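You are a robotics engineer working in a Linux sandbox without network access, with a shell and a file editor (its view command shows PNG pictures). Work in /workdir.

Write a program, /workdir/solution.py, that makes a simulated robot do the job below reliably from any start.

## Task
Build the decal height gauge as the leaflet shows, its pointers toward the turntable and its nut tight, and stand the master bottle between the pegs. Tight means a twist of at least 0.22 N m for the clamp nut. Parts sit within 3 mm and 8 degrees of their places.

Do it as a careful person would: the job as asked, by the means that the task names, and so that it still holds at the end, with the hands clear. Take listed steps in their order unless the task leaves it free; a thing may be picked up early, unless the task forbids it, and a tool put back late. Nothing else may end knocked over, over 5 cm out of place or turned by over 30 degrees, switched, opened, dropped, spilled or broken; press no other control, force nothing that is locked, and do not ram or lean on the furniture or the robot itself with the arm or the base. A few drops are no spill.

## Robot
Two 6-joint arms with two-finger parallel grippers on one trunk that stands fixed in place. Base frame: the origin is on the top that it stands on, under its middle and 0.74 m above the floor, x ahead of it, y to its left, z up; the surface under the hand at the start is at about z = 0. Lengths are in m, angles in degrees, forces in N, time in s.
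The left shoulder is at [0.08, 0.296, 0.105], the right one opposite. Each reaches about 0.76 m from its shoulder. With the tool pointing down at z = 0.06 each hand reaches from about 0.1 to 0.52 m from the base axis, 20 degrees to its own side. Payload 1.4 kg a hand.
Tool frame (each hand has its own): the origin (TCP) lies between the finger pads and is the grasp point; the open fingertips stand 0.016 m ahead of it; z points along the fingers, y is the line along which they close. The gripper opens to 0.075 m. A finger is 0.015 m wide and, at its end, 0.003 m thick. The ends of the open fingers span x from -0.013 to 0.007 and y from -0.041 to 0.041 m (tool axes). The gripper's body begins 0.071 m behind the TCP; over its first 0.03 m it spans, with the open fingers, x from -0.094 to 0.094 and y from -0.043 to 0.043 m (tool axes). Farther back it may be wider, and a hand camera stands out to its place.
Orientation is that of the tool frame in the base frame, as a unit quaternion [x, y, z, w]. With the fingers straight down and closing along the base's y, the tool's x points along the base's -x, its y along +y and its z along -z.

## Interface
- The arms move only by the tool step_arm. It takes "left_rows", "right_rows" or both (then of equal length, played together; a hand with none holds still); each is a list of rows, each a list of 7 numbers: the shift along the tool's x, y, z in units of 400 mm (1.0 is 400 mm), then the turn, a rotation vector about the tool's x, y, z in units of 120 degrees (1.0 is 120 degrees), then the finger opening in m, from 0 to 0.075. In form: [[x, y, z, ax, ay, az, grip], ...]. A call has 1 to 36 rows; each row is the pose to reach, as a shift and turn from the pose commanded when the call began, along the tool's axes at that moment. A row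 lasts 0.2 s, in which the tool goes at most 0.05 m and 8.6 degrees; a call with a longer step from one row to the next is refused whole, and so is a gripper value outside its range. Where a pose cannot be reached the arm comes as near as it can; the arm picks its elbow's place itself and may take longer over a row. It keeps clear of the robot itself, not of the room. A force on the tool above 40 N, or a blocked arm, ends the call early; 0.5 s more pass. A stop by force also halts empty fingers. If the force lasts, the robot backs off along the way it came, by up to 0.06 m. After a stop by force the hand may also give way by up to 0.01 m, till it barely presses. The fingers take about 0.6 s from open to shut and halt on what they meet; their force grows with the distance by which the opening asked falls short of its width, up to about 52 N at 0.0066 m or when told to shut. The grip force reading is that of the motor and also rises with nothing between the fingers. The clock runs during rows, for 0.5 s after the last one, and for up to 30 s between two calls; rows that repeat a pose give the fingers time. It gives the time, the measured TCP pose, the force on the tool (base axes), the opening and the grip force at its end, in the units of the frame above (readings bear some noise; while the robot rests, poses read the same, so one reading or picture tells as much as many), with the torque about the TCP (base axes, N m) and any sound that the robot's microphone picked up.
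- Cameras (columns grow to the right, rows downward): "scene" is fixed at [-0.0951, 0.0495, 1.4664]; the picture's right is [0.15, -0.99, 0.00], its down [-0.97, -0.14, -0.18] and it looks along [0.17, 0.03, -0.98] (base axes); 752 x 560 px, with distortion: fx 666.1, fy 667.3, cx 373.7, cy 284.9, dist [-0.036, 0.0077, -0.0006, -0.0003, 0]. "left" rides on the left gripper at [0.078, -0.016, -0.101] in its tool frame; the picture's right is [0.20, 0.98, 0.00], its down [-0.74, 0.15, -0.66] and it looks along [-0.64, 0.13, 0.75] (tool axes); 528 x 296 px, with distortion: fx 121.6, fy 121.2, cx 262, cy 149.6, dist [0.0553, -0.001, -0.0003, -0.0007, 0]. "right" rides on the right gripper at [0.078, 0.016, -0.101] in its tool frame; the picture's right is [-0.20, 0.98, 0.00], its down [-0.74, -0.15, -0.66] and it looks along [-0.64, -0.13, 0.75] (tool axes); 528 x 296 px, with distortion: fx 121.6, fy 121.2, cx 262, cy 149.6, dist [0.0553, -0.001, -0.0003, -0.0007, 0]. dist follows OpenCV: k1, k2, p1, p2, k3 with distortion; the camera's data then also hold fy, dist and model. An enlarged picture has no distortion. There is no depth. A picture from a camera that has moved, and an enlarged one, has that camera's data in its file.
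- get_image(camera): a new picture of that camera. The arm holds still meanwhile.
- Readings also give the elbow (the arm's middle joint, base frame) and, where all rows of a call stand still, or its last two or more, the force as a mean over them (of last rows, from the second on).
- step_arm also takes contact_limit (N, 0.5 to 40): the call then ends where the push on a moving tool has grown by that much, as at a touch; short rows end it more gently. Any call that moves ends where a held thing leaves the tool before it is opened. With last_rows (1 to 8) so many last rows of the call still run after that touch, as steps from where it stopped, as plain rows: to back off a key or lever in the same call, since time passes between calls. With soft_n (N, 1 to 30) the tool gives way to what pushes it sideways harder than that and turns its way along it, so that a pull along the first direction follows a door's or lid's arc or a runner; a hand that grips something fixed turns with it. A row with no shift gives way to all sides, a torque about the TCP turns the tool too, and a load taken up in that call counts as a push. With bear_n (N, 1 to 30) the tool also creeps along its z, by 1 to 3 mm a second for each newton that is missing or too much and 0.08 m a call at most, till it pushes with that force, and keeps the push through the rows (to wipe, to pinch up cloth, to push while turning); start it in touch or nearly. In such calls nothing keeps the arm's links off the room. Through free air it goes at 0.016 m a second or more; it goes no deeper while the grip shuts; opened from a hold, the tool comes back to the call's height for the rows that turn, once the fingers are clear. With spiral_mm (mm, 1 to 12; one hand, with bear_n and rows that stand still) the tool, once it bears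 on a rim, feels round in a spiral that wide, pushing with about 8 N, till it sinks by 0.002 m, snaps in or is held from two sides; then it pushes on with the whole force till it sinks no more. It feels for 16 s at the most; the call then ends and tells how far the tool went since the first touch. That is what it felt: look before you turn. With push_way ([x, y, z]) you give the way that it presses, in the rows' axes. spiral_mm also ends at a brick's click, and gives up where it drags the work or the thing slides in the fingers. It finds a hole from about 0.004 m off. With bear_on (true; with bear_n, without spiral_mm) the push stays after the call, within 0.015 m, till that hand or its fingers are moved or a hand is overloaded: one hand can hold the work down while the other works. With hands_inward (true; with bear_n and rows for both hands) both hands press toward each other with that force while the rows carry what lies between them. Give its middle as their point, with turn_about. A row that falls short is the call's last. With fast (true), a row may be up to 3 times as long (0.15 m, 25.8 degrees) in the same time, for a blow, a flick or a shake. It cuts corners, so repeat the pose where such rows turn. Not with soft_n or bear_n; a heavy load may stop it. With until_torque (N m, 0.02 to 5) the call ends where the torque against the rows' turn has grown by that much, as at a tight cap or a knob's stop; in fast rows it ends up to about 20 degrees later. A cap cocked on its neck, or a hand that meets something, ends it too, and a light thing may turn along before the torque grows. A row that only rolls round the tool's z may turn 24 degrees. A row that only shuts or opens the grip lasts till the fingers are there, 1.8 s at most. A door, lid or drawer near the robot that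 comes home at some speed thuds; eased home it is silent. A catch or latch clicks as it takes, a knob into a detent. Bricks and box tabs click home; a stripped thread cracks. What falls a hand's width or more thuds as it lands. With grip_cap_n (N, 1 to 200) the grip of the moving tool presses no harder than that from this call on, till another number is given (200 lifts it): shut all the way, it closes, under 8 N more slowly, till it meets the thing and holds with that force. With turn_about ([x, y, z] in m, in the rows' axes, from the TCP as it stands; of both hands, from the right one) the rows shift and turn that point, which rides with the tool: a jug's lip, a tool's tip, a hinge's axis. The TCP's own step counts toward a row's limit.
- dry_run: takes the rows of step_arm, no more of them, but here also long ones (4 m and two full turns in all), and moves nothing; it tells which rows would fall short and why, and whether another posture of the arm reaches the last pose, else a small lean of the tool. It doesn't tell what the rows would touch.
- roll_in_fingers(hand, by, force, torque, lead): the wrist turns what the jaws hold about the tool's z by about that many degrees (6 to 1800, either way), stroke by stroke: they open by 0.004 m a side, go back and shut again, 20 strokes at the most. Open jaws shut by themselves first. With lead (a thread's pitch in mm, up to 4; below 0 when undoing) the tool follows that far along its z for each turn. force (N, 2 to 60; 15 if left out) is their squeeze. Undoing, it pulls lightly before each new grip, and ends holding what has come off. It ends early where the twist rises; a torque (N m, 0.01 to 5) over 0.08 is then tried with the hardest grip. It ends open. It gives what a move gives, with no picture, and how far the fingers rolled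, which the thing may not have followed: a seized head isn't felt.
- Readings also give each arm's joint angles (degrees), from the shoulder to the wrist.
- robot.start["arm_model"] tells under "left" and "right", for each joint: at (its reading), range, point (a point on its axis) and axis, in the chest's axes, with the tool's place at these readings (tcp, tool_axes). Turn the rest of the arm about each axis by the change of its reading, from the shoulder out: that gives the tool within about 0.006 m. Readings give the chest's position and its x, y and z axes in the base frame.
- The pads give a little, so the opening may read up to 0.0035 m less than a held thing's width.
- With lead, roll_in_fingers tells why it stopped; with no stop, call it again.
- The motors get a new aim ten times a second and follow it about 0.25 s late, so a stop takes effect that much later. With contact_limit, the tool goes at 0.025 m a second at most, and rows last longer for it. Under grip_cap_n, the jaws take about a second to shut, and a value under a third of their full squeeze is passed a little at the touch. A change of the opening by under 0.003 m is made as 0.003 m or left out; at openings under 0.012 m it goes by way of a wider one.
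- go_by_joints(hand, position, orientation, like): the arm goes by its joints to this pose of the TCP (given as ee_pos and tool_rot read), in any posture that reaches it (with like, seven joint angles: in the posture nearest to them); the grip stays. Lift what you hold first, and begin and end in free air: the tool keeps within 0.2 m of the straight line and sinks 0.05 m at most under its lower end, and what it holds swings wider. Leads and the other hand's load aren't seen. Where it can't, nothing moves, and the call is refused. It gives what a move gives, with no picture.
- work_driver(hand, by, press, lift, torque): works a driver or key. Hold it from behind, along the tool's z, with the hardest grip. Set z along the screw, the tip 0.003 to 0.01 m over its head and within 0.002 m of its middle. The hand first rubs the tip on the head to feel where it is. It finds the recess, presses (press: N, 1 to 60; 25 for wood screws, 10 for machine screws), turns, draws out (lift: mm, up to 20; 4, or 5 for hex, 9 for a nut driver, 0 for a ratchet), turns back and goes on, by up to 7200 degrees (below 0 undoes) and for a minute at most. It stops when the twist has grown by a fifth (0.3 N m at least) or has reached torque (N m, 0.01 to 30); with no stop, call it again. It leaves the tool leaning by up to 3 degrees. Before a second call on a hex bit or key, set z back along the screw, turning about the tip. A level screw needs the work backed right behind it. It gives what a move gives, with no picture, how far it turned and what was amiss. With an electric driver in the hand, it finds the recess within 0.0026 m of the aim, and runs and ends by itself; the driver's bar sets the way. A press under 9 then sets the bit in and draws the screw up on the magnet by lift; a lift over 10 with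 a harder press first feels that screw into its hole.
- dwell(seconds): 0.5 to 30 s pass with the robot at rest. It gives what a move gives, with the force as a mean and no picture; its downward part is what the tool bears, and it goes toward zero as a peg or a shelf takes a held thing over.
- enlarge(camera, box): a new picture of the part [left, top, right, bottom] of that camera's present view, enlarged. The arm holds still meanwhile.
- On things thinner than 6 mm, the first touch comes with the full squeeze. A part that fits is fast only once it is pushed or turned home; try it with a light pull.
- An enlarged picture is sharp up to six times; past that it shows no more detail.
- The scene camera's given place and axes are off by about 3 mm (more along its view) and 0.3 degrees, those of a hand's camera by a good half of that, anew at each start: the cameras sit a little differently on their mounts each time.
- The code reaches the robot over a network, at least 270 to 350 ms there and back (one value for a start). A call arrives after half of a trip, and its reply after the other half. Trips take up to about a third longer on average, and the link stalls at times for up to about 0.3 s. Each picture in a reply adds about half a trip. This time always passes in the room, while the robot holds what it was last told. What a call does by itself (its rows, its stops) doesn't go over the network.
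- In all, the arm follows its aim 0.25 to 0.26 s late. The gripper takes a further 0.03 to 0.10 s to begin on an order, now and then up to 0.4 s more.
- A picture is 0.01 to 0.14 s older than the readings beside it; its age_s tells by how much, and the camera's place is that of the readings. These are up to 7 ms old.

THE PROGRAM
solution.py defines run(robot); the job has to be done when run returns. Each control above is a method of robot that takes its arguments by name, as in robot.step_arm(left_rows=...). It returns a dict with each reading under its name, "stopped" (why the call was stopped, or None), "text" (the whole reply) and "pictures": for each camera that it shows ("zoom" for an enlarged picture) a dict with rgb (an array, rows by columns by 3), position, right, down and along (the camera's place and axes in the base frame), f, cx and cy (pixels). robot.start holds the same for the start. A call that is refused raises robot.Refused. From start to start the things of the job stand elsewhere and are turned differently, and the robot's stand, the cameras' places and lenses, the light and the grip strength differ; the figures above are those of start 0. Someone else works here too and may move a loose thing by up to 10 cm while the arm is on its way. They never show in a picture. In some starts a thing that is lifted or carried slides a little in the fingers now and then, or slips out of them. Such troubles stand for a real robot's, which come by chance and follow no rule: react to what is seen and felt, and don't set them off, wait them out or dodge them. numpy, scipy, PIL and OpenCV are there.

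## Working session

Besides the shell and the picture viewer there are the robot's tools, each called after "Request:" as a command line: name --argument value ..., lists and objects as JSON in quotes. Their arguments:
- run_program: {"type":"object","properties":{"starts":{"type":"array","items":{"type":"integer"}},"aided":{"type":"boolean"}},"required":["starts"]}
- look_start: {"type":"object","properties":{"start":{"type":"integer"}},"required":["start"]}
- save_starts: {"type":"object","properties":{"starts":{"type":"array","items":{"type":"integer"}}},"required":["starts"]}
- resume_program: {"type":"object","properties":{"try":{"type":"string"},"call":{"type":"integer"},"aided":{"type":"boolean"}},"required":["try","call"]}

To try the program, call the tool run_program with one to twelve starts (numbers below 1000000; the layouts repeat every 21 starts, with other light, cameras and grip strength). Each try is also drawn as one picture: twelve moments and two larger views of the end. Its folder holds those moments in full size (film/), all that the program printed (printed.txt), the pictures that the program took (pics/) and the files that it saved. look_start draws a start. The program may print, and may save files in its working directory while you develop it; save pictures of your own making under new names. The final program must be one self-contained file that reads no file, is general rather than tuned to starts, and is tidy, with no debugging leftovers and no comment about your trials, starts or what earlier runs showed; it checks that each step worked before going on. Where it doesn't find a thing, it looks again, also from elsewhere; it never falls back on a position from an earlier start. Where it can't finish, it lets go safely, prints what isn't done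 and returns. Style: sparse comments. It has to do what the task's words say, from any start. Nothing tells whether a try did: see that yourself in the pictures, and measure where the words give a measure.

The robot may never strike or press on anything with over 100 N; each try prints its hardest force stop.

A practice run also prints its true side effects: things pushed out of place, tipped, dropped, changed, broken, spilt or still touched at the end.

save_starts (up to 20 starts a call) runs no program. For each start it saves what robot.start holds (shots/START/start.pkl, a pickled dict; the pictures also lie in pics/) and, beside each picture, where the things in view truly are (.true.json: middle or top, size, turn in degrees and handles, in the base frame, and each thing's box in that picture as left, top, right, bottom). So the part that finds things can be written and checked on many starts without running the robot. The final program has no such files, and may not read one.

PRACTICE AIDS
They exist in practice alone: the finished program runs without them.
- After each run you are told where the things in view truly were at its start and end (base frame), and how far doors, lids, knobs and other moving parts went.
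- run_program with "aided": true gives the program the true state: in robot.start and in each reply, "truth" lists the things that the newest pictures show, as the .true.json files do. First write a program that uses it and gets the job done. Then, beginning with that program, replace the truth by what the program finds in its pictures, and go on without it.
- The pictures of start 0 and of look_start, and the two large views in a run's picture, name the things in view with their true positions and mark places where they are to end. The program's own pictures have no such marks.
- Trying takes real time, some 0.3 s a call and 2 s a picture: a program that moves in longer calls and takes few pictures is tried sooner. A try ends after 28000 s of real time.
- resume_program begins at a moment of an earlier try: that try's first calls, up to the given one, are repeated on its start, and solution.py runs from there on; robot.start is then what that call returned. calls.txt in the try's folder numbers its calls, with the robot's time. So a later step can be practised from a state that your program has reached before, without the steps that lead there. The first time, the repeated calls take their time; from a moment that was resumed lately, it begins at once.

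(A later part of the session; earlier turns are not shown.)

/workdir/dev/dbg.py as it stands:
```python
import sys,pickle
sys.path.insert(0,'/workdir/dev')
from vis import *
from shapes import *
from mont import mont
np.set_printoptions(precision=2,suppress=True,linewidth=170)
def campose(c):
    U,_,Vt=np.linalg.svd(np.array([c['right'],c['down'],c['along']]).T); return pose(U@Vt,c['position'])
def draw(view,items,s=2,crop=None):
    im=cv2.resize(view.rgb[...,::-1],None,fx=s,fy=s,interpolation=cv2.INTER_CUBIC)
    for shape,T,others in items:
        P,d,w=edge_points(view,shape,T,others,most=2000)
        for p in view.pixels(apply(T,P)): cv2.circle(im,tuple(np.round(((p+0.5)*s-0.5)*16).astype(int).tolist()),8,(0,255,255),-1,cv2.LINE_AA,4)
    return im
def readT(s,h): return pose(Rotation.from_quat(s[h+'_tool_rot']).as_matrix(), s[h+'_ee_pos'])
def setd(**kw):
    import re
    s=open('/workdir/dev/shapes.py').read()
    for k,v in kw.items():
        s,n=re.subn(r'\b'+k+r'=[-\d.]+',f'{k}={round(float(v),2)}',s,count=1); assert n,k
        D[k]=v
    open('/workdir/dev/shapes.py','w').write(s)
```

```bash
cd /workdir; cat src/e_sight.py src/f_arm.py
```

```text
from d_model import *
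# ---
STACK = [f'{colour} {part}' for colour in SPACERS for part in ('spacer', 'pointer')]
PEGS = [f'peg {k + 1}' for k in range(4)]
ORDER = ['bush', 'bearing', 'cross', *PEGS, 'column', *STACK, 'washer', 'nut', 'bottle']
FIXTURES = ['plate', 'leaflet', 'rack', 'holder']
SEEN = 0.42
BENCH = np.array([(-0.6, -0.44), (0.61, 0.37)])  # Its top, seen from the plate that is screwed to it.


Sighting = namedtuple('Sighting', 'score pose fit')


class Sight:
    """Finds things in pictures and keeps track of them."""

    def __init__(self, robot, make_arm):
        self.robot, self.belief = robot, Belief()
        self.arms = [make_arm(self.belief, hand, robot) for hand in SIDE]
        self.scene = Camera(self.belief, 'scene', None, robot.start['pictures']['scene'], np.eye(4),
                            spread((3, 3, 6), 0.3))
        self.things = {name: Thing(self.belief, name, name.rstrip(' 1234')) for name in FIXTURES + ORDER}
        self.plate = self.things['plate']

    def known(self):
        return [thing for thing in self.things.values() if thing.known]

    def screens(self, view, but=None, posed=None):
        shapes = [(thing.kind.shape, thing.pose) for thing in self.known() if thing is not but and not thing.misses]
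        balls = [POST]
        for arm in self.arms:
            own = arm.camera is view.camera
            shapes += [pair for pair in arm.finger_poses() if pair[0] is not but or not own] + [(PALM, arm.pose)] * own
            balls.append(np.c_[arm.balls(arm.frames), arm.radii][(arm.ball_links < 5) | (not own)])
        balls, eye = np.concatenate(balls), inv(view.camera.pose)
        return Screens([(shape, eye @ T) for shape, T in shapes], apply(eye, balls[:, :3]), balls[:, 3])

    def photo(self, camera, box):
        picture = self.robot.enlarge(camera=camera.name, box=[float(edge) for edge in box])['pictures']['zoom']
        return View(camera, picture['rgb'], picture['f'], (picture['cx'], picture['cy']))

    def panorama(self, camera):
        tile = camera.size / 2.6
        corners = [(camera.size - tile) * [i, j] / 2 for j in range(3) for i in range(3)]
        return stitch([self.photo(camera, [*corner, *corner + tile]) for corner in corners])

    def expect(self, view, shape, T, S):
        """How the corrections move a shape in the view, and the covariance of what a fit of it will find."""
        eye, S_eye = view.camera.locate()
        A, T = screw(inv(T)) @ (S - S_eye), inv(eye) @ T
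        ray = apply(T, shape.middle)
        grain = 1 / (2 * shape.radius * view.f / norm(ray))
        noise = np.diag(np.square(spread(0.08 + 0.15 * norm(ray) / view.f / MM, 0.1 + 0.5 * grain / DEG)))
        noise[:3, :3] += np.outer(*[ray @ T[:3, :3] * (0.5 * grain + 0.001)] * 2)
        about = screw(pose(p=shape.middle))
        return A, A @ self.belief.P @ A.T + about @ noise @ about.T

    @staticmethod
    def measure(view, shape, T, C, screens):
        T = inv(view.camera.pose) @ T
        sway = 3 * math.sqrt(np.trace(C[:3, :3])) + 3 * shape.radius * math.sqrt(np.trace(C[3:, 3:]))
        return fit(view.part(apply(T, shape.middle), 1.3 * shape.radius + sway), shape, T, C, screens)

    def track(self, view, thing, nudged=False):
        """Corrects the belief by what the view shows of a thing. True if seen, False if it should be and is not."""
        shape, (T, S) = thing.kind.shape, thing.locate()
        X = apply(inv(view.camera.pose) @ T, shape.skin)
        if not view.shows(X).any() or shape.radius * view.f / norm(X.mean(0)) < 9:
            return None
        screens, (A, C) = self.screens(view, thing), self.expect(view, shape, T, S)
        found = self.measure(view, shape, T, C, screens)
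        if nudged and found:
            wide = C + (A[:, thing.part] * np.square(thing.play)) @ A[:, thing.part].T
            other = self.measure(view, shape, T, wide, screens)
            if other and other.score > max(found.score - 0.01, SEEN) and evidence(other, wide) > evidence(other, C) + 2:
                thing.loosen(thing.play)
                found, C = other, wide
        view.cache[thing.name] = found
        if found is None or found.share < 0.25:
            return None
        if found.score < SEEN:
            return False if found.share > 0.7 and found.score < 0.3 else None
        if thing.name == 'leaflet':
            C = C + np.diag(np.square(spread(3, 1)))
        self.belief.update(A, C, found)
        thing.misses = 0
        return True

    def track_fingers(self, view, arm):
        for shape, T in arm.finger_poses():
            A, C = self.expect(view, shape, T, arm.fingers.locate()[1])
            C += np.diag(np.square(spread((0.3, 0.5, 0.3), 0.4)))
            found = self.measure(view, shape, T, C, self.screens(view, shape))
            view.cache[shape] = found
            if found and found.score > 0.3:
                self.belief.update(A, C, found)

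    def track_all(self, view, focus=()):
        """Tracks all that the view shows; tells for each thing in focus whether it was seen."""
        for thing in sorted(self.known(), key=lambda thing: (thing is not self.plate, -thing.kind.shape.radius)):
            if thing not in focus and not thing.misses and self.track(view, thing) is False and not thing.placed:
                thing.misses = int(thing.name in ORDER and thing.parent is None)
        return [self.track(view, thing, True) for thing in focus]

    def on_bench(self, points, border=0.0):
        if not self.plate.known:
            return np.ones(points.shape[:-1], bool)
        xy = apply(inv(self.plate.pose), points)[..., :2]
        return ((xy > BENCH[0] + border) & (xy < BENCH[1] - border)).all(-1)

    def learn_bench(self, view):
        """Takes the commonest colour of the top ahead of the robot as the camera's colour of the bench."""
        points = ground((0.28, 0), (0.26, 0.5), 0.015, 0).reshape(-1, 3)
        X = apply(inv(view.camera.pose), points[self.on_bench(points, 0.03)])
        X = X[view.shows(X)]
        X = X[~self.screens(view).hide(X)] if len(X) else X
        if len(X) > 150:
            logs = view.logs_at(X[None])[0]
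            tints = logs[:, ::2] - logs[:, 1:2]
            alike = norm(tints[::8, None] - tints) < 0.03
            greenish = (tints[::8] < 0.02).all(1) & (logs[::8, 1] > np.percentile(logs[:, 1], 90) - 0.7)
            view.camera.bench = np.median(logs[alike[(alike.sum(1) * greenish).argmax()]], 0)

    def floor_under(self, thing, point):
        """The height at which a thing rests that stands or lies there."""
        for name, height in (('rack', 3 * MM if thing.name in PEGS else 14 * MM), ('plate', 10 * MM)):
            under = self.things[name]
            if under.known and clearance(point * [1, 1, 0] + [0, 0, MM], under.pose, under.kind.solids) < 0:
                return height
        return 0.0

    def crowded(self, thing, T):
        """Whether the thing would stand within another one."""
        points = apply(T, thing.kind.shape.skin)
        return any((clearance(points, other.pose, other.kind.solids) < -2.5 * MM).mean() > 0.12 for other in self.known()
                   if other is not thing and not other.misses and (other.name, thing.kind) != ('rack', KINDS['peg']))

    def seeds(self, view, thing, height, screens, near, reach):
        """Places at that height where a patch of the thing's colour shows."""
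        size = thing.kind.spot_size
        points = ground(near, (reach + size,) * 2, size / 5, height)
        X = apply(inv(view.camera.pose), points)
        image = likeness(view.logs_at(X) - view.camera.bench, thing.kind.colour) * view.shows(X)
        image = cv2.GaussianBlur(image, (0, 0), 2.8)
        beside = [np.roll(image, (round(11 * math.cos(a)), round(11 * math.sin(a))), (0, 1)) for a in np.arange(8) * math.pi / 4]
        patches = image - np.sort(beside, 0)[-3]
        peaks = (patches > 0.1) & (patches >= cv2.dilate(patches, np.ones((9, 9))))
        points, X, patches = points[peaks], X[peaks], patches[peaks]
        free = self.on_bench(points, -0.01 - 0.2 * height) & (size * view.f > 7 * norm(X))
        free[free] = ~screens.hide(X[free])
        for other in self.known():
            if other is not thing and other.name in ORDER and not other.misses:
                free &= clearance(points, other.pose, other.kind.solids) > 0
        return points[free][np.argsort(-patches[free])]

    def guesses(self, view, thing, rest, screens, near, reach):
        kind, eye = thing.kind, view.camera.pose
        middle = apply(rest, kind.spot if rest[2, 2] > 0.9 else kind.shape.middle)
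        folds = kind.folds if abs(rest[2, 2]) > 0.9 else 1
        corners = apply(rest, kind.shape.a) - middle
        span = norm(corners[:, :2]).max()
        for point in self.seeds(view, thing, middle[2], screens, near, reach)[:8 if folds == 1 else 24]:
            X, slack = apply(inv(eye), point), max(0.6 * kind.spot_size, min(0.6 * span, 0.05))
            part = view.part(X, 1.1 * norm(corners).max() + slack, 400)
            scale = part.f / norm(X)
            count = math.ceil(min(span * scale * 1.2, 90) / folds) if folds else 1
            tries = []
            for yaw in np.arange(count) / count * 2 * math.pi / max(folds, 1):
                stand = spin(yaw) @ shift(*-middle) @ rest
                score, moved_by = slide_fit(part, kind, inv(eye) @ shift(*point) @ stand, int(slack * scale + 4))
                tries.append((score, yaw, tuple(moved_by), stand))
            for score, yaw, moved_by, stand in sorted(tries, reverse=True)[:2]:
                ray = eye[:3, :3] @ part.rays(part.pixels(X) + moved_by)
                height = middle[2] + self.floor_under(thing, point)
                yield score, shift(*eye[:3, 3] + ray * (height - eye[2, 3]) / ray[2]) @ stand

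    def judge(self, view, thing, T, screens):
        """How well a thing at about that pose explains the view, that pose, and its fit."""
        shape, (eye, S) = thing.kind.shape, view.camera.locate()
        middle, skew = apply(T, shape.middle), math.sqrt(np.trace(S[3:] @ self.belief.P @ S[3:].T) / 3)
        C = np.diag(np.square(spread((3, 3, 0.1), (skew / DEG, skew / DEG, 5))))
        C[:3, :3] += np.outer(*[skew * (middle - eye[:3, 3])] * 2)
        about = screw(inv(T) @ shift(*middle))
        part = view.part(apply(inv(eye), middle), 1.3 * shape.radius + 0.012, 500)
        found = fit(part, shape, inv(eye) @ T, about @ C @ about.T, screens)
        if found is None or found.share < 0.4 or any(norm(middle - place) < 0.015 for place in thing.refuted):
            return Sighting(0.0, T, found)
        fitted = T @ twist(found.motion)
        skin = facing(shape, inv(eye) @ fitted)
        skin = skin[view.shows(skin) & ~screens.hide(skin)]
        if len(skin) < 8 or self.crowded(thing, fitted) or not self.on_bench(middle, -0.01):
            return Sighting(0.0, T, found)
        colour = likeness(view.logs_at(skin[None]) - view.camera.bench, thing.kind.colour).mean()
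        return Sighting(found.score * min(1.0, 0.4 + colour) * min(1.0, 0.45 + 0.65 * found.share) * (colour > 0.25), T, found)

    def search(self, view, thing, rests, near=(0.2, 0), reach=0.85):
        screens = self.screens(view, thing)
        guesses = [guess for rest in rests for guess in self.guesses(view, thing, rest, screens, near, reach)]
        judged = [self.judge(view, thing, T, screens) for score, T in sorted(guesses, key=lambda pair: -pair[0])[:6]]
        return max(judged, key=lambda sighting: sighting.score, default=Sighting(0.0, None, None))

    def settle(self, thing, T, mm):
        """Takes a thing as resting loose at that pose, to within so many millimetres."""
        tilt = 0.15 if abs(T[2, 2]) > 0.99 else 1.0
        thing.attach(None, T, spread((mm, mm, 0.3 + tilt / 2), (tilt, tilt, mm / 2)), apply(T, thing.kind.shape.middle))
        thing.known, thing.placed, thing.misses, thing.play = True, False, 0, spread((4, 4, 1), (0, 0, 6))

    def find(self, view, thing, lying, near=(0.2, 0), reach=0.85):
        """Searches a view for a thing and takes it in."""
        best = self.search(view, thing, thing.kind.rests[:1], near, reach)
        if lying and best.score < 0.6 and thing.kind.rests[1:]:
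            other = self.search(view, thing, thing.kind.rests[1:], near, reach)
            best = other if other.score > max(best.score + 0.08, lying) else best
        if best.score < 0.48:
            return False
        self.settle(thing, best.pose, 30)
        self.belief.update(*self.expect(view, thing.kind.shape, *thing.locate()), best.fit)
        return True


def ground(near, reach, cell, height):
    return np.stack(np.meshgrid(*[c + np.arange(-r, r, cell) for c, r in zip(near, reach)], [height]), -1)[:, :, 0]
from e_sight import *
# ---
OPEN = 0.075
PAD = np.array([0.0005, 0, 0.008])  # Where the pads hold a part, in the tool's frame.


def between(A, B, shares):
    turn = rotvec(B[:3, :3] @ A[:3, :3].T)
    return np.array([pose(rot(turn * s) @ A[:3, :3], A[:3, 3] + (B[:3, 3] - A[:3, 3]) * s) for s in shares])


def effort(path):
    """For each step of a joint path, the share of a row that it takes."""
    T = links(path)[:, 5]
    turn = np.arccos(np.clip(((T[1:, :3, :3] * T[:-1, :3, :3]).sum((1, 2)) - 1) / 2, -1, 1))
    return np.max([norm(np.diff(T[:, :3, 3], axis=0)) / 0.04, turn / (7 * DEG),
                   np.abs(np.diff(path, axis=0)).max(1) / (8 * DEG)], 0)


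def paced(path, pace=1.0):
    """Rows along a joint path that start and stop gently."""
    done = np.concatenate([[0], np.cumsum(effort(path) + 1e-9)]) / pace
    count = math.ceil(done[-1] + 1.8)
    speed = np.minimum(np.minimum(np.arange(1, count + 1), np.arange(count, 0, -1)) / 2.8, 1)
    return np.stack([np.interp(np.cumsum(speed) / speed.sum() * done[-1], done, joint) for joint in path.T], 1)


class Arm(ArmModel):
    """Moves an arm. Its joints stick, so fine moves shake their aims by about as much as they lag."""
    SLACK = np.array([0.3, 1.0, -0.9, 0.8, -0.75, 0.9]) * DEG

    def __init__(self, belief, hand, robot):
        super().__init__(belief, hand, robot.start)
        self.robot, self.pair, self.reply = robot, [self], robot.start
        self.aim, self.droop, self.sure = self.q.copy(), np.zeros(6), False
        self.grip, self.load = OPEN, None

    @property
    def angles(self):
        return self.q + self.offsets(self.q, self.lean)

    @property
    def goal(self):
        """The true angles at which the present aim would leave the arm if nothing held it back."""
        q = self.aim + self.droop
        return q + self.offsets(q, 0)

    def solve(self, T):
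        return solve_joints(inv(self.root.pose) @ T)

    def leeway(self, angles):
        """How far the nearest joint is from its end; below zero where out of reach."""
        q = angles - self.belief.x[self.zeros]
        return np.nan_to_num(np.minimum(q - self.low, self.high - q).min(-1), nan=-1)

    def aims_for(self, path):
        return np.array([angles - self.offsets(angles - self.belief.x[self.zeros], 0) for angles in path]) - self.droop

    def hear(self, reply):
        for arm in self.pair:
            arm.take_reading(reply)
            arm.reply, arm.lean = reply, np.clip((arm.aim + arm.droop - arm.q) / np.abs(arm.SLACK), -1, 1)

    def play(self, aims, grip=None, **options):
        """Runs through joint aims, a row each; False if the robot cut that short."""
        aims = np.clip(aims, self.low, self.high)
        self.grip = self.grip if grip is None else float(np.clip(grip, 0, OPEN))
        steps = np.ceil(effort(np.vstack([self.aim, aims])) / 1.2 + 1e-6).astype(int)
        aims = np.vstack([np.linspace(b, a, n, endpoint=False)[::-1] for a, b, n in zip([self.aim, *aims], aims, steps)])
        for part in np.array_split(aims, math.ceil(len(aims) / 36)):
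            rows = [[*(T[:3, 3] / 0.4).tolist(), *(rotvec(T[:3, :3]) / (120 * DEG)).tolist(), self.grip]
                    for T in inv(links(self.aim)[5]) @ links(part)[:, 5]]
            self.aim = part[-1]
            self.hear(self.robot.step_arm(**{self.hand + '_rows': rows}, **options))
            if self.reply['stopped'] or 'out of reach' in self.reply['text']:
                self.aim, self.sure = self.q.copy(), False
                return False
        return True

    def take_aim(self):
        """In free air: tells the robot the aim outright, as rows only add to the aim that it has."""
        q, s = np.clip(self.aim, self.low + DEG, self.high - DEG), self.side
        T = self.origin @ links(q)[5]
        like = np.array([-s * q[0], q[1], 0, q[2] + 90 * DEG, q[3], s * q[4] + 90 * DEG, -s * q[5]]) / DEG
        try:
            reply = self.robot.go_by_joints(hand=self.hand, position=T[:3, 3].tolist(), like=like.tolist(),
                                            orientation=Rotation.from_matrix(T[:3, :3]).as_quat().tolist())
        except self.robot.Refused:
            return
        self.aim, self.sure = q, True
        self.hear(reply)

    def follow(self, legs, grip=None):
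        rows = np.vstack([paced(leg) for leg in legs])
        return self.play(self.aims_for(rows), grip)

    def line(self, T, count):
        """Joint angles along the straight way of the tool from its aim to a pose."""
        path = self.solve(between(self.root.pose @ links(self.goal)[5], T, np.arange(count + 1) / count))
        if self.leeway(path[1:]).min() < -1.5 * DEG:
            raise Trouble(f'the {self.hand} hand cannot reach that far')
        return path

    def slide(self, path, start=1.2, calm=8):
        """Follows a path a row a step with shaking aims, then lets the shaking die away."""
        aims = self.aims_for(path)
        size = np.concatenate([np.full(len(aims), start), np.linspace(1.5, 0.75, calm)])
        signs = np.where(np.arange(len(size))[::-1] // 2 % 2, -1, 1)
        aims = np.vstack([aims, np.repeat(aims[-1:], calm + 1, 0)])
        return self.play(aims + np.append(size * signs, 0)[:, None] * self.SLACK)

    def glide(self, T, speed=0.05, free=True):
        """Takes the tool straight to a pose; in free air it learns how far the joints rest off their aims."""
        here = self.root.pose @ links(self.goal)[5]
        rows = max(norm(T[:3, 3] - here[:3, 3]) / (0.2 * speed), norm(rotvec(T[:3, :3] @ here[:3, :3].T)) / (4 * DEG))
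        done = self.slide(self.line(T, math.ceil(rows + 0.01))[1:], calm=10 if free else 6)
        if done and free:
            self.droop += 0.6 * np.clip(self.q - self.aim - self.droop, -1.5 * DEG, 1.5 * DEG)
        return done

    def dart(self, T, pace=0.6):
        return self.play(self.aims_for(paced(self.line(T, 12), pace)))

    def set_grip(self, width, **options):
        return self.play([self.aim] * 2, width, **options)
```

```bash
cd /workdir; cat src/g_room.py src/h_job.py
```

```text
from f_arm import *
# ---
class Room:
    """All that one arm must keep clear of."""
    MARGIN = 0.018

    def __init__(self, sight, arm, ceiling=0.0):
        self.arm, self.ceiling = arm, ceiling
        self.things = [(thing, thing.pose, thing.middle) for thing in sight.known() if thing is not arm.load]
        self.walls = inv(sight.plate.pose)
        other = arm.pair[arm.pair[0] is arm]
        self.balls = np.vstack([POST, np.c_[other.balls(other.frames), other.radii][other.radii > 0.015],
                                np.c_[apply(other.pose, [(-0.04, 0, -0.06), (0, 0, -0.02)]), [0.075, 0.055]]])
        self.margins = np.where(arm.ball_links == 5, 3 * MM, 9 * MM)

    def to_things(self, points, radii, lowered=0.0):
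        least = np.minimum(points[..., 2] - radii - self.ceiling + lowered, 0.06)
        seen = apply(self.walls, points)
        least = np.minimum(least, np.minimum(BENCH[1, 0] - seen[..., 0], seen[..., 1] - BENCH[0, 1]) - radii - 0.006)
        radii = np.broadcast_to(radii, least.shape)
        flat, low, high = points.reshape(-1, 3), points.min((0, 1)) - 0.1, points.max((0, 1)) + 0.1
        for thing, T, middle in self.things:
            size = thing.kind.shape.radius
            if (middle > low - size).all() and (middle < high + size).all():
                near = (np.square(flat - middle).sum(1).reshape(least.shape) < np.square(radii + size + 0.03))
                gaps = clearance(points[near], T, thing.kind.solids) - radii[near] - thing.vague
                least[near] = np.minimum(least[near], gaps)
        return least.min(1)

    @staticmethod
    def to_balls(points, radii, centres, sizes):
        square = np.square(points).sum(-1)[..., None] + np.square(centres).sum(-1)[..., None, :]
        square -= 2 * points @ np.swapaxes(centres, -1, -2)
        return (np.sqrt(np.maximum(square, 0)) - sizes - radii[:, None]).min((1, 2))

    def gaps(self, angles, gap, load=None, coarse=False):
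        """For each posture the least room about the arm, its fingers at that gap and the points that they hold."""
        arm, link = self.arm, self.arm.ball_links
        frames = arm.root.pose @ links(angles)
        balls, radii = arm.balls(frames), arm.radii + self.margins
        finger = FINGER_POINTS[::3 if coarse else 1] + [0, gap / 2, 0]
        tips = apply(frames[:, 5], np.vstack([finger, finger * [1, -1, 1]] + ([] if load is None else [load])))
        high = balls[:, link > 1], radii[link > 1]
        hand = np.hstack([balls[:, link > 3], tips[:, ::5]]), np.append(radii[link > 3], 0 * tips[0, ::5, 0] + 0.008)
        upper = balls[:, link == 1], radii[link == 1], self.ceiling
        return np.min([self.to_things(*high), self.to_things(*upper), self.to_things(tips, 0.0),
                       self.to_balls(*high, self.balls[:, :3], self.balls[:, 3]),
                       self.to_balls(*hand, self.balls[:, :3], self.balls[:, 3]),
                       self.to_balls(*hand, balls[:, link < 2], arm.radii[link < 2]),
                       self.to_balls(hand[0][:, 4:], hand[1][4:], balls[:, link == 2], arm.radii[link == 2]) + 0.02,
                       norm(frames[:, 4, :2, 3] - frames[:, 0, :2, 3]) - 0.07], 0)

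    def path(self, start, end, gap):
        """Corners of a free way between two postures, or None."""
        arm, dice = self.arm, np.random.default_rng(1)
        load = arm.load and apply(inv(arm.pose) @ arm.load.pose, arm.load.kind.shape.skin[::4])
        ends = np.array([start, end])
        tight, weights = self.gaps(ends, gap, load, True) - 0.002, np.array([0.35, 0.4, 0.35, 0.22, 0.17, 0.08])

        def far(a, b):
            return norm((a - b) * weights)

        def free(a, b):
            way = np.linspace(a, b, int(far(a, b) / 0.012) + 2)
            for part in (way[2::5], way) if len(way) > 10 else (way,):
                need = np.minimum((tight + 0.12 * far(part[:, None], ends)).min(1), self.MARGIN)
                if (self.gaps(part, gap, load, True) < need).any():
                    return False
            return True

        def raised(angles, by):
            T = shift(z=by) @ links(angles)[5]
            for lean in np.arange(0, 70, 5) * DEG:
                higher = solve_joints(pose(rot(-lean * turns(2, angles[0])[:, 1]) @ T[:3, :3], T[:3, 3]))
                if arm.leeway(higher) > 2 * DEG:
                    return higher
            return angles

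        def shortened(way):
            short = [way[0]]
            while len(way) > 1:
                way = way[next((k for k in range(len(way) - 1, 1, -1) if free(way[0], way[k])), 1):]
                short.append(way[0])
            return short

        if free(start, end):
            return [start, end]
        heights = links(ends)[:, 5, 2, 3] + arm.origin[2, 3]
        for level in (0.09, 0.13, 0.18, 0.25, 0.32, 0.4, 0.48):
            way = [start, *(raised(a, max(level - z, 0.02)) for a, z in zip(ends, heights)), end]
            if all(free(a, b) for a, b in zip(way, way[1:])):
                return shortened(way)
        trees = [[start]], [[end]]
        for k in range(1200):
            grown, other = trees[k % 2], trees[1 - k % 2]
            if k % 3:
                aim = grown[dice.integers(len(grown))][-1] + dice.normal(0, 0.35, 6)
            else:
                aim = dice.uniform(arm.low, arm.high)
            branch = min(grown, key=lambda way: far(way[-1], aim))
            step = branch[-1] + (aim - branch[-1]) * min(1.0, dice.uniform(0.04, 0.25) / far(aim, branch[-1]))
            if arm.leeway(step) > 2 * DEG and free(branch[-1], step):
                grown.append(branch + [step])
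                meeting = min(other, key=lambda way: far(way[-1], step))
                if free(step, meeting[-1]):
                    return shortened((grown[-1] + meeting[::-1])[::-1 if k % 2 else 1])
        return None


class Station:
    """Where a part rests, how far it must rise to come free, and the height of any post that it goes over."""

    def __init__(self, T, depth=0.0, post=None):
        self.pose, self.depth, self.post = T, depth, post


Stance = namedtuple('Stance', 'cost tool short rise')
TILTS = np.array([-32, -24, -12, 0, 10, 20, 28, 35, 42, 47, 57, 66, 78, 90, 102, 114, 122, -43, -57]) * DEG
SPARE = 0.005  # Between an open finger and its part.
FINGER_END = FINGER_RINGS[:, :2].reshape(-1, 3) * MM - PAD


def grasps(kind, T):
    """Poses of the tool in the frame of a part that rests as at T, but for the part's symmetry."""
    found, up = {}, T[2, :3]
    for k, (x, z, heading) in enumerate(kind.grips):
        for tilt in TILTS:
            R = aimed(heading, tilt)
            height = max(z, kind.floor + 2 * MM - (FINGER_END @ R[2, :3]).min())
            tool = shift(x, 0, height) @ R @ shift(*-PAD)
            if up[2] < 0.9:
                tools = [tool for tool in copies(kind, T, tool) @ tool if abs((T @ tool)[2, 1]) < 0.1]
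                if not tools:
                    continue
                tool = min(tools, key=lambda tool: (T @ tool)[2, 2])
                sunk = T[2, 3] + (kind.shape.a @ up).min() + 2 * MM - apply(T @ tool, FINGER_END + PAD)[:, 2].min()
                tool = shift(*up * max(sunk, 0)) @ tool
            if height < kind.height + 3 * MM:
                found[k, tilt] = tool
    return found


def copies(kind, T, tool):
    """The turns about its axis that leave a part alike; of a lying round one, those that keep the jaws level."""
    if kind.folds or abs(T[2, 2]) > 0.9:
        return spin(np.arange(kind.folds or 24) * 2 * math.pi / (kind.folds or 24))
    return spin(math.atan2(T[2, 1], T[2, 0]) - math.atan2(tool[1, 1], tool[0, 1]) + np.array([1, -1]) * math.pi / 2)


def stances(room, kind, stations, tools):
    """For each station, and each grasp that works there, the best way to hold the tool."""
    arm, rows = room.arm, []
    for n, station in enumerate(stations):
        top = apply(station.pose, kind.shape.a)[:, 2].max()
        for key, base in tools.items():
            for tool in copies(kind, station.pose, base) @ base:
                T, short = station.pose @ tool, 0.0
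                if abs(T[2, 1]) > 0.1 or T[2, 2] > 0.1:
                    continue
                if station.post and T[2, 2] < -0.55:
                    headroom = (0.059 - 0.004 * abs(T[2, 0])) / -T[2, 2]
                    short = max(0.0, station.post - T[2, :3] @ PAD - T[2, 3] - headroom)
                tips = T[2, 3] + ((FINGER_END + PAD) @ T[2, :3]).min()
                rows.append((n, key, tool, T, short, max(station.depth + 0.02, top + 0.012 - tips)))
    best = [{} for _ in stations]
    if not rows:
        return best
    T = np.array([row[3] for row in rows])
    short, rise = np.array([row[4:] for row in rows]).T
    angles = arm.solve(shift(z=np.stack([short, (short + rise) / 2, rise], 1)) @ T[:, None])
    leeway = arm.leeway(angles).min(1)
    ok = np.flatnonzero((leeway > 2.5 * DEG) & (np.abs(angles[:, :, 4]) < 70 * DEG).all(1))
    for part in np.array_split(ok, len(ok) // 100 + 1) if len(ok) else ():
        gaps = room.gaps(angles[part].reshape(-1, 6), kind.width + 2 * SPARE).reshape(-1, 3).min(1)
        for i, gap in zip(part[gaps > 0.6 * MM], gaps[gaps > 0.6 * MM]):
            n, key, tool, T = rows[i][:4]
            stretch = norm(links(angles[i, 2])[3, :3, 3]) / (UPPER + math.hypot(FORE, FORE_UP) + 0.02)
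            cost = (0.15 * max(0.0, 10 - leeway[i] / DEG) + 0.7 * max(0.0, 2 - gap / MM) + short[i] / 0.03
                    + 0.5 * abs(angles[i, 0, 4]) + 0.25 * abs(angles[i, 0, 5]) + 1.2 * abs(T[2, 0] + 0.15) ** 2
                    + 15 * max(0.0, stretch - 0.85)
                    + 400 * norm(np.cross(apply(T, PAD) - apply(stations[n].pose, kind.shape.middle), EZ)) ** 2)
            if key not in best[n] or cost < best[n][key].cost:
                best[n][key] = Stance(cost, tool, short[i], rise[i])
    return best


Move = namedtuple('Move', 'cost arm key pick place station')


def cheapest(moves):
    return min(moves, key=lambda move: move.cost, default=Move(math.inf, *[None] * 5))


def best_move(arm, picks, places, station):
    return cheapest(Move(picks[key].cost + places[key].cost, arm, key, picks[key], places[key], station) for key in places)


def free_stations(sight, room, thing, rest):
    """Free places on the bench, in several turns, where a part may be put down to be taken anew."""
    kind, dice = thing.kind, np.random.default_rng(2)
    points = ground((0.3, 0), (0.3, 0.45), 0.03, 0.03).reshape(-1, 3)
    points = points[sight.on_bench(points, 0.06)]
    points = points[dice.permutation(len(points))]
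    roots = np.array([arm.origin[:2, 3] for arm in sight.arms])
    reach = norm(points[:, None, :2] - roots)
    points = points[(reach.min(1) > 0.19) & (norm(points[:, :2]) > 0.12)]
    points = points[np.argsort(norm(points[:, None, :2] - roots).max(1) + dice.uniform(0, 0.15, len(points)))]
    stations, centred = [], shift(*-apply(rest, kind.shape.middle) * [1, 1, 0]) @ rest
    folds = kind.folds if rest[2, 2] > 0.9 else 1
    yaws = np.arange(0, 360 / folds, 30) * DEG if folds else [0.0]
    for yaw in yaws:
        T = shift(points[:, 0], points[:, 1]) @ spin(yaw) @ centred
        outline = apply(T, kind.shape.skin[::8]) * [1, 1, 0] + [0, 0, 0.006]
        free = (room.to_things(outline, 0.0, 1.0) > 0.02) & sight.on_bench(outline, 0.03).all(1)
        stations += [Station(U) for U in T[free][:max(5, 24 // len(yaws))]]
    return stations


def plan_move(sight, thing, target, shunned=()):
    """The next move that brings a part nearer its station: there, or to a free place from which it can get there."""
    kind, source = thing.kind, Station(thing.pose, 0.012 * (thing.pose[2, 3] > MM))
    tools, rooms = grasps(kind, source.pose), [Room(sight, arm) for arm in sight.arms]
    picks = [stances(room, kind, [source], tools)[0] for room in rooms]
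    for room, pick in zip(rooms, picks):
        room.things = [entry for entry in room.things if entry[0] is not thing]
        for move in shunned:
            if move.arm is room.arm and move.key in pick:
                pick[move.key] = pick[move.key]._replace(cost=pick[move.key].cost + 1.5)

    def moves(picks, stations, tools):
        places = [stances(room, kind, stations, {key: tools[key] for key in pick}) for room, pick in zip(rooms, picks)]
        return [cheapest(best_move(room.arm, pick, place[n], station) for room, pick, place in zip(rooms, picks, places))
                for n, station in enumerate(stations)]

    best = moves(picks, [target], tools)[0]
    for rest in [np.eye(4), *kind.rests[1:2] * (source.pose[2, 2] < 0.9)]:
        if best.cost > 8:
            stations, next_tools = free_stations(sight, rooms[0], thing, rest), grasps(kind, rest)
            ends = [stances(room, kind, [target], next_tools)[0] for room in rooms]
            for first, second in zip(moves(picks, stations, tools), moves(ends, stations, next_tools)):
                best = cheapest([best, first._replace(cost=first.cost + second.cost + 2)])
    if best.cost == math.inf:
        raise Trouble(f'no way to move the {thing.name}')
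    return best
from g_room import *
# ---
Seat = namedtuple('Seat', 'parent local depth post')
STUD_TOP = 0.206


def make_seats():
    """Where each part belongs: on what, where on that, how far down it slides to get there, and over what post."""
    spindle = shift(SPINDLE * MM)
    seats = {'bush': Seat('plate', spindle @ shift(z=0.01), 0.022, None),
             'bearing': Seat('plate', spindle @ shift(z=0.01), 0.022, None),
             'cross': Seat('plate', spindle @ shift(z=0.021) @ spin(45 * DEG), 0.011, None),
             'column': Seat('plate', shift(SOCKET * MM, 0, 0.012), 0.019, None),
             'bottle': Seat('cross', shift(z=0.014), 0.016, None)}
    for name, turn in zip(PEGS, QUARTERS):
        seats[name] = Seat('cross', turn @ shift(PEG_CIRCLE * MM, 0, 0.003), 0.011, None)
    z = 0.024
    for name in STACK + ['washer', 'nut']:
        seats[name] = Seat('column', shift(z=z), STUD_TOP - z, STUD_TOP)
        z += KINDS[name].height
    return seats


SEATS = make_seats()
LARGEST_FIRST = ['plate', 'leaflet', 'bottle', 'rack', 'holder', *STACK[1::2], *STACK[::2], 'bush', 'cross', 'nut',
                 'bearing', 'washer', *PEGS, 'column']


class Explorer(Sight):
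    """Moves the arms about to see things."""

    def __init__(self, robot):
        super().__init__(robot, Arm)
        for arm in self.arms:
            arm.pair = self.arms
        self.dice = np.random.default_rng(0)

    def missing(self):
        return [self.things[name] for name in LARGEST_FIRST if not self.things[name].known]

    def room(self, arm):
        """An arm's room; whatever has not been found may stand anywhere."""
        return Room(self, arm, max((thing.kind.height for thing in self.missing() if thing.name != 'holder'), default=0))

    def travel(self, arm, angles, grip=None):
        gap = arm.gap if grip is None else max(arm.gap, grip)
        corners = self.room(arm).path(arm.angles, angles, gap)
        if corners is None:
            raise Trouble(f'no free way for the {arm.hand} arm')
        if not arm.follow([np.linspace(a, b, 25) for a, b in zip(corners, corners[1:])], grip):
            raise Trouble(f'the {arm.hand} arm was stopped on its way')
        if not arm.sure:
            arm.take_aim()

    def raise_hand(self, arm, height):
        """Takes a hand straight up, leaning it only as far as its wrist needs to."""
        T, side, lean, path = links(arm.aim)[5], turns(2, arm.aim[0])[:, 1], 0.0, [arm.aim]
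        for z in np.linspace(T[2, 3], max(T[2, 3], height - arm.origin[2, 3]), 11)[1:]:
            while lean < 1.5:
                q = solve_joints(pose(rot(-lean * side) @ T[:3, :3], (*T[:2, 3], z)))
                if q[3] < max(84 * DEG, arm.aim[3] + 1e-3):
                    path.append(q)
                    break
                lean += 0.5 * DEG
        arm.play(paced(np.array(path), 0.7))
        arm.take_aim()

    def bench_cells(self):
        cells = apply(self.plate.pose, ground(BENCH.mean(0), (BENCH[1] - BENCH[0]) / 2 - 0.015, 0.03, 0.015).reshape(-1, 3))
        reach = np.array([norm(cells - arm.origin[:3, 3]) for arm in self.arms]).min(0)
        cells = cells[(reach < 0.75) & (reach > 0.11) & (norm(cells) > 0.06)]
        for thing in self.known():
            if thing.name in ('leaflet', 'bottle'):
                cells = cells[clearance(cells, thing.pose, thing.kind.solids) > 0.005]
        return cells

    def in_sight(self, view, points):
        X = apply(inv(view.camera.pose), points)
        seen = view.shows(X) & (norm(X) < 1.7 * MM * view.f * (1 if view.camera is self.scene else 0.9))
        screens = self.screens(view)
        screens.radii = screens.radii + 0.012
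        seen[seen] = ~screens.hide(X[seen])
        return seen

    def viewpoint(self, arm, points, hand_worth):
        """A free posture that leaves most of the points open to the scene camera, or shows them to the hand's."""
        room, eye = self.room(arm), self.scene.pose[:3, 3]
        tries = self.dice.uniform(*np.array([(-110, -28, -45, 15, -35, -100), (110, 30, 30, 82, 35, 100)]) * DEG, (500, 6))
        if not hand_worth:
            tries[:, 4:] = 0
        tries = tries[room.gaps(tries, OPEN, None, True) > 0.028][:120]
        frames = arm.root.pose @ links(tries)
        X, big = points - eye, arm.radii > 0.018
        fixed = Screens([(thing.kind.shape, shift(*-eye) @ thing.pose) for thing in self.known() if thing.kind.height > 0.1],
                        room.balls[:, :3] - eye, room.balls[:, 3])
        clear, worth = ~fixed.hide(X), []
        for F, balls, angles in zip(frames, arm.balls(frames), tries):
            gain = 1.0 * (clear & ~Screens.crossed(X, balls[big] - eye, arm.radii[big] + 0.02).any(1))
            Y = apply(inv(F[5] @ arm.camera.local), points)
            shown = (np.abs(Y[:, :2]) < Y[:, 2:] * [1.4, 0.85]).all(1) & (norm(Y) < 0.5)
            crowding = max(0.0, 0.3 - F[5, 1, 3] * arm.side) + max(0.0, 0.25 - norm(F[5, :3, 3] - self.plate.middle))
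            worth.append(np.maximum(gain, hand_worth * shown).mean() - 0.02 * abs(angles[0]) - crowding * (not hand_worth))
        return tries[np.argsort(worth)[::-1][:4]]

    def go_to_any(self, arm, postures):
        for angles in postures:
            try:
                return self.travel(arm, angles)
            except Trouble:
                continue

    def inspect(self, camera, lying):
        view = self.panorama(camera)
        self.track_all(view)
        if camera.bench is None:
            self.learn_bench(view)
        for thing in self.missing() if camera.bench is not None else ():
            if self.plate.known or thing is self.plate:
                strict = not self.things['leaflet'].known and thing.kind.colour in ('white', 'steel')
                if not strict:
                    self.find(view, thing, lying)
        return view

    def get_ready(self):
        """Finds the plate, and with it the bench, while the hands come up to where nothing stands."""
        for stage in range(3):
            for arm in self.arms:
                if stage == 1:
                    self.raise_hand(arm, 0.31)
                if stage == 2:
                    arm.play(paced(np.linspace(arm.aim, [arm.aim[0], -22 * DEG, -10 * DEG, 80 * DEG, 0, 0], 20)))
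            self.inspect(self.scene, 0)
            for arm in self.arms:
                if not self.plate.known:
                    self.inspect(arm.camera, 0)
            if stage and self.plate.known:
                return
        raise Trouble('the base plate is nowhere to be seen')

    def survey(self, wanted):
        """Looks from ever new places until the wanted things are found."""
        cells = self.bench_cells()
        unseen = np.ones(len(cells), bool)
        for turn in range(7):
            if all(thing.known for thing in wanted):
                break
            if unseen.mean() < 0.02:
                unseen[:] = True
            for arm in self.arms:
                self.go_to_any(arm, self.viewpoint(arm, cells[unseen], 0.5 if turn < 2 else 2.0))
            for camera in (self.scene, *(arm.camera for arm in self.arms)):
                if self.missing():
                    view = self.inspect(camera, 0.62 if turn < 1 else 0.52)
                    unseen &= ~self.in_sight(view, cells) | (turn > 1 and camera is self.scene)

    def park(self, arm):
        points = [thing.middle + [0, 0, 0.03] for thing in self.known() if thing.name in ORDER and not thing.placed]
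        points += list(apply(self.plate.pose, [(x, 0, z) for x in (-0.07, 0.04) for z in (0.04, 0.1, 0.16, 0.22)]))
        self.go_to_any(arm, self.viewpoint(arm, np.array(points), 0))
```

```bash
cd /workdir; cat dev/t.py dev/plan.py dev/data.py dev/mont.py dev/e7.py
```

```text
import sys,pickle,glob,json,time,types
sys.path.insert(0,'/workdir/src'); sys.path.insert(0,'/workdir/dev')
from mont import mont
import importlib
_last=sorted(glob.glob('/workdir/src/[a-z]_*.py'))[-1].split('/')[-1][:-3]
globals().update({k:v for k,v in vars(importlib.import_module(_last)).items() if not k.startswith('__')})
np.set_printoptions(precision=2,suppress=True,linewidth=190)
LAY=list(range(15))+[36,16,38,18,19,20]
def load(s): return pickle.load(open(f'/workdir/runs/{"009" if s<=10 else "010"}_start{s}/log.pkl','rb'))
def start(s): return pickle.load(open(f'/workdir/shots/{s}/start.pkl','rb'))
KN={'bronze bush':'bush','thrust bearing':'bearing','turntable cross':'cross','centring peg':'peg','square column':'column','thick washer':'washer'}
def truth(s):
    out=[]
    for f in sorted(glob.glob(f'/workdir/shots/{s}/pics/*.true.json')):
        for t in json.load(open(f))['things']:
            if not any(t['name']==u['name'] and np.allclose(t['centre'],u['centre'],atol=0.003) for u in out): out.append(t)
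    res={}; n=0
    for t in out:
        k=KN.get(t['name'],t['name']); yaw=t['yaw']*DEG; p=np.array([*t['centre'][:2],t['foot_top_z'][0]]); T=None
        if 'pointer' in k: yaw+=np.pi; p[:2]-=0.0245*np.array([np.cos(yaw),np.sin(yaw)])
        if k=='cross': yaw+=np.pi/4
        if k not in KINDS: continue
        T=pose(turns(2,yaw),p)
        if t['tilt']>30: T=shift(*p[:2],0)@spin(yaw)@KINDS[k].rests[1]
        if k=='peg': n+=1; k=f'peg {n}'
        res[k]=T
    return res
def plate_of(s):
    P={0:(0.297,0.178,90),5:(0.37,-0.005,180),8:(0.195,0.23,90),18:(0.188,-0.124,135)}
    for k in (1,9,13,14,36,38): P[k]=(0.295,0.23,90)
    for k in (7,11,12,16,19): P[k]=(0.295,-0.17,90)
    for k in (2,3,4,6,10,20): P[k]=(0.371,0.1656,45)
    x,y,a=P[s]; return pose(turns(2,a*DEG),(x,y,0))
def overlay(W,view,s=1,balls=False,names=False):
    im=cv2.resize(np.ascontiguousarray(view.rgb[...,::-1]),None,fx=s,fy=s,interpolation=cv2.INTER_CUBIC); eye=inv(view.camera.pose)
    items=[(t.kind.shape,t.pose,t) for t in W.known()]
    for a in W.arms: items+=[(sh,T,sh) for sh,T in a.finger_poses() if a.camera is view.camera]
    for sh,T,t in items:
        o=Outline(view,sh,eye@T,W.screens(view,t))
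        for p in view.pixels(apply(eye@T,o.P)): cv2.circle(im,tuple(np.round(((p+0.5)*s-0.5)*16).astype(int).tolist()),8,(0,255,255),-1,cv2.LINE_AA,4)
        if names and len(o.P) and hasattr(t,'name'): cv2.putText(im,t.name,tuple((view.pixels(apply(eye@T,sh.middle))*s+[8,0]).astype(int).tolist()),0,0.4,(255,255,255),1,cv2.LINE_AA)
    if balls:
        sc=W.screens(view)
        for c,r in zip(sc.centres,sc.radii):
            if c[2]>0.1: cv2.circle(im,tuple((view.pixels(c)*s).astype(int).tolist()),int(r/c[2]*view.f*s),(255,0,255),1,cv2.LINE_AA)
    return im
def views_of(W,l):
    for a in W.arms: a.take_reading(l[0]['r'])
    cams={'scene':W.scene,'left':W.arms[0].camera,'right':W.arms[1].camera}
    return [mk(e['r']['pictures']['zoom'],cams[e['cam']]) for e in l[2:]]
def mk(p,cam): return View(cam,p['rgb'],p['f'],(p['cx'],p['cy']))
from t import *

def world(s):
    W=Explorer(types.SimpleNamespace(start=start(s))); l=load(s); V=views_of(W,l); w=stitch(V[:9]); W.learn_bench(w); P=plate_of(s)
    W.find(w,W.plate,0)
    if W.plate.known: P=W.plate.pose
    tr=truth(s); tr.update(plate=P,rack=P@shift(0.3055,-0.085),holder=P@shift(-0.15,-0.125))
    for n,T in tr.items(): W.settle(W.things[n],T,1)
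    for t in W.missing(): W.find(w,t,0)
    if not W.things['leaflet'].known: W.settle(W.things['leaflet'],P@shift(-0.15,-0.235),1)
    for a in W.arms: a.aim=a.q.copy()
    return W
def put(a,q): a.q=q-a.offsets(q,0); a.aim=a.q.copy(); a.lean*=0
if __name__=='__main__':
  for s in [int(a) for a in sys.argv[1:]] or LAY:
    W=world(s); out=[]; t0=time.time(); absent=W.missing(); W.missing=lambda:[]
    W.travel=lambda a,q,grip=None: put(a,q)
    for a in W.arms: W.park(a)
    home=[a.angles for a in W.arms]
    for n in ORDER:
        t=W.things[n]; seat=SEATS[n]; par=W.things[seat.parent].pose; goal=Station(par@seat.local,seat.depth,seat.post and par[2,3]+seat.post); txt=n[:3] if n not in STACK else n[0]+n.split()[1][0]
        for k in range(3 if t.known else 0):
            try: m=plan_move(W,t,goal)
            except Trouble as e: txt+=':FAIL'; break
            a=m.arm; q1=a.solve(shift(z=m.pick.rise)@t.pose@m.pick.tool); q2=a.solve(shift(z=m.place.rise)@m.station.pose@m.place.tool); q0=a.angles
            p1=Room(W,a).path(q0,q1,t.kind.width+0.01); put(a,q1); t.attach(a.fingers,inv(m.pick.tool),np.zeros(6)); a.load=t
            p2=Room(W,a).path(q1,q2,t.kind.width); a.load=None; W.settle(t,m.station.pose,1); put(a,q0)
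            txt+=f':{a.hand[0]}{m.key[1]/DEG:.0f}'+(f'c{m.cost:.0f}' if m.cost>6 else '')+('' if p1 else 'P1')+('' if p2 else 'P2')
            if m.station is goal: break
        W.settle(t,goal.pose,1); out.append(txt)
    print(s,' '.join(out),f'{time.time()-t0:.0f}s',flush=True)
from dbg import *
import glob,json,os
LAY=list(range(15))+[36,16,38,18,19,20]
def rundir(s): return f'/workdir/runs/{"009" if s<=10 else "010"}_start{s}'
def load(s): return pickle.load(open(rundir(s)+'/log.pkl','rb'))
def start(s): return pickle.load(open(f'/workdir/shots/{s}/start.pkl','rb'))
def truth(s):
    out=[]
    for f in glob.glob(f'/workdir/shots/{s}/pics/*.true.json'):
        for t in json.load(open(f))['things']:
            if not any(t['name']==u['name'] and np.allclose(t['centre'],u['centre'],atol=0.003) for u in out): out.append(t)
    return out
def plate_of(s):
    P={0:(0.295,0.2255,90),5:(0.37,-0.005,180),8:(0.195,0.23,90),18:(0.188,-0.124,135)}
    for k in (1,9,13,14,36,38): P[k]=(0.295,0.23,90)
    for k in (7,11,12,16,19): P[k]=(0.295,-0.17,90)
    for k in (2,3,4,6,10,20): P[k]=(0.371,0.1656,45)
    x,y,a=P[s]; return pose(rz(a*DEG),(x,y,0))
def undist(c):
    if 'dist' not in c: return c
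    K=np.array([[c['f'],0,c['cx']],[0,c['fy'],c['cy']],[0,0,1]]); K2=K.copy(); K2[1,1]=c['f']
    d=dict(c); d['rgb']=cv2.undistort(c['rgb'],K,np.array(c['dist'],float),None,K2); del d['dist']; return d
def rawray(c,u,v):
    K=np.array([[c['f'],0,c['cx']],[0,c['fy'],c['cy']],[0,0,1]])
    x=cv2.undistortPoints(np.array([[[u,v]]],float),K,np.array(c['dist'],float))[0,0]
    return campose(c)[:3,:3]@[*x,1]
KN={'bronze bush':'bush','thrust bearing':'bearing','turntable cross':'cross','centring peg':'peg','square column':'column','thick washer':'washer'}
def tpose(t):
    k=KN.get(t['name'],t['name']); yaw=t['yaw']*DEG; p=np.array([*t['centre'][:2],t['foot_top_z'][0]])
    if 'pointer' in k: yaw+=np.pi; p[:2]-=0.0245*np.array([np.cos(yaw),np.sin(yaw)])
    if k=='cross': yaw+=np.pi/4
    return k,pose(rz(yaw),p)
import sys,cv2,numpy as np
def mont(ims,cols,out='/tmp/v.png',scale=1.0):
    ims=[cv2.imread(i) if isinstance(i,str) else i for i in ims]
    h=max(i.shape[0] for i in ims); w=max(i.shape[1] for i in ims)
    rows=(len(ims)+cols-1)//cols
    M=np.zeros((rows*h,cols*w,3),np.uint8)
    for k,i in enumerate(ims): M[k//cols*h:k//cols*h+i.shape[0],k%cols*w:k%cols*w+i.shape[1]]=i
    if scale!=1: M=cv2.resize(M,None,fx=scale,fy=scale,interpolation=cv2.INTER_AREA if scale<1 else cv2.INTER_CUBIC)
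    cv2.imwrite(out,M)
if __name__=='__main__':
    mont(sys.argv[3:],int(sys.argv[1]),scale=float(sys.argv[2]))
import os,pickle
def run(robot):
    s=int(os.getcwd().split('start')[-1]); mode=s//21
    B=Belief(); arms=[ArmModel(B,h,robot.start) for h in SIDE]; rng=np.random.default_rng(s)
    DB=np.array([0.3,0.65,0.9,0.8,0.75,0.9])*DEG
    for a in arms:
        a.home=links(a.q)[5]; a.home[:3,:3]=rot(-links(a.q)[0,:3,1]*0.22)@a.home[:3,:3]; a.aim=a.q.copy(); a.target=a.q.copy()
    log=[]
    for k in range(36):
        rows={}; rec={}
        for a in arms:
            size=[0.002,0.006,0.015][k%3]
            if k%3==2 or k==0: a.p=rng.uniform(-1,1,3)*size+[-0.01,0,0.02]; a.w=rng.normal(0,1.5,3)*DEG
            else: a.p=a.p+rng.uniform(-1,1,3)*size
            t=solve_joints(pose(rot(a.w)@a.home[:3,:3],a.home[:3,3]+a.p)); d=t-a.q; sg=np.sign(d)
            if mode==0: Q=[a.aim+(t+sg*DB-a.aim)*u for u in (.33,.67,1,1,1)]
            else:
                hi,lo,n,per={1:(2,.8,10,1),2:(1.5,.8,10,2),3:(1.5,1,6,1),4:(1.5,.7,10,1),5:(1.3,.7,16,1)}[mode]
                Q=[a.aim+(t-a.aim)*min(1,(i+1)/(6 if k==0 else 2))+DB*np.array([1,1,-1,1,1,1])*(-1)**(i//per)*(hi+(lo-hi)*i/(n-1)) for i in range(n)]+[t]
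            C=inv(links(a.aim)[5]); D=C@links(np.array(Q))[:,5]
            rows[a.hand+'_rows']=[[*map(float,T[:3,3]/0.4),*map(float,rotvec(T[:3,:3])/(120*DEG)),0.075] for T in D]
            rec[a.hand]=dict(t=t,q0=a.q.copy(),aim=Q[-1]); a.aim=Q[-1]
        r=robot.step_arm(**rows)
        for a in arms: a.take_reading(r); rec[a.hand]['q']=a.q.copy(); rec[a.hand]['f']=r[a.hand+'_force']
        rec['time']=r['time_s']; rec['stopped']=r['stopped']; rec['text']=r['text']; log.append(rec)
        if k==35:
            r=robot.step_arm(left_rows=[[0,0,-0.1*i,0,0,0,0.075] for i in range(1,7)]); print(r['text']); print(r['stopped'])
    pickle.dump(log,open('log.pkl','wb'))
```

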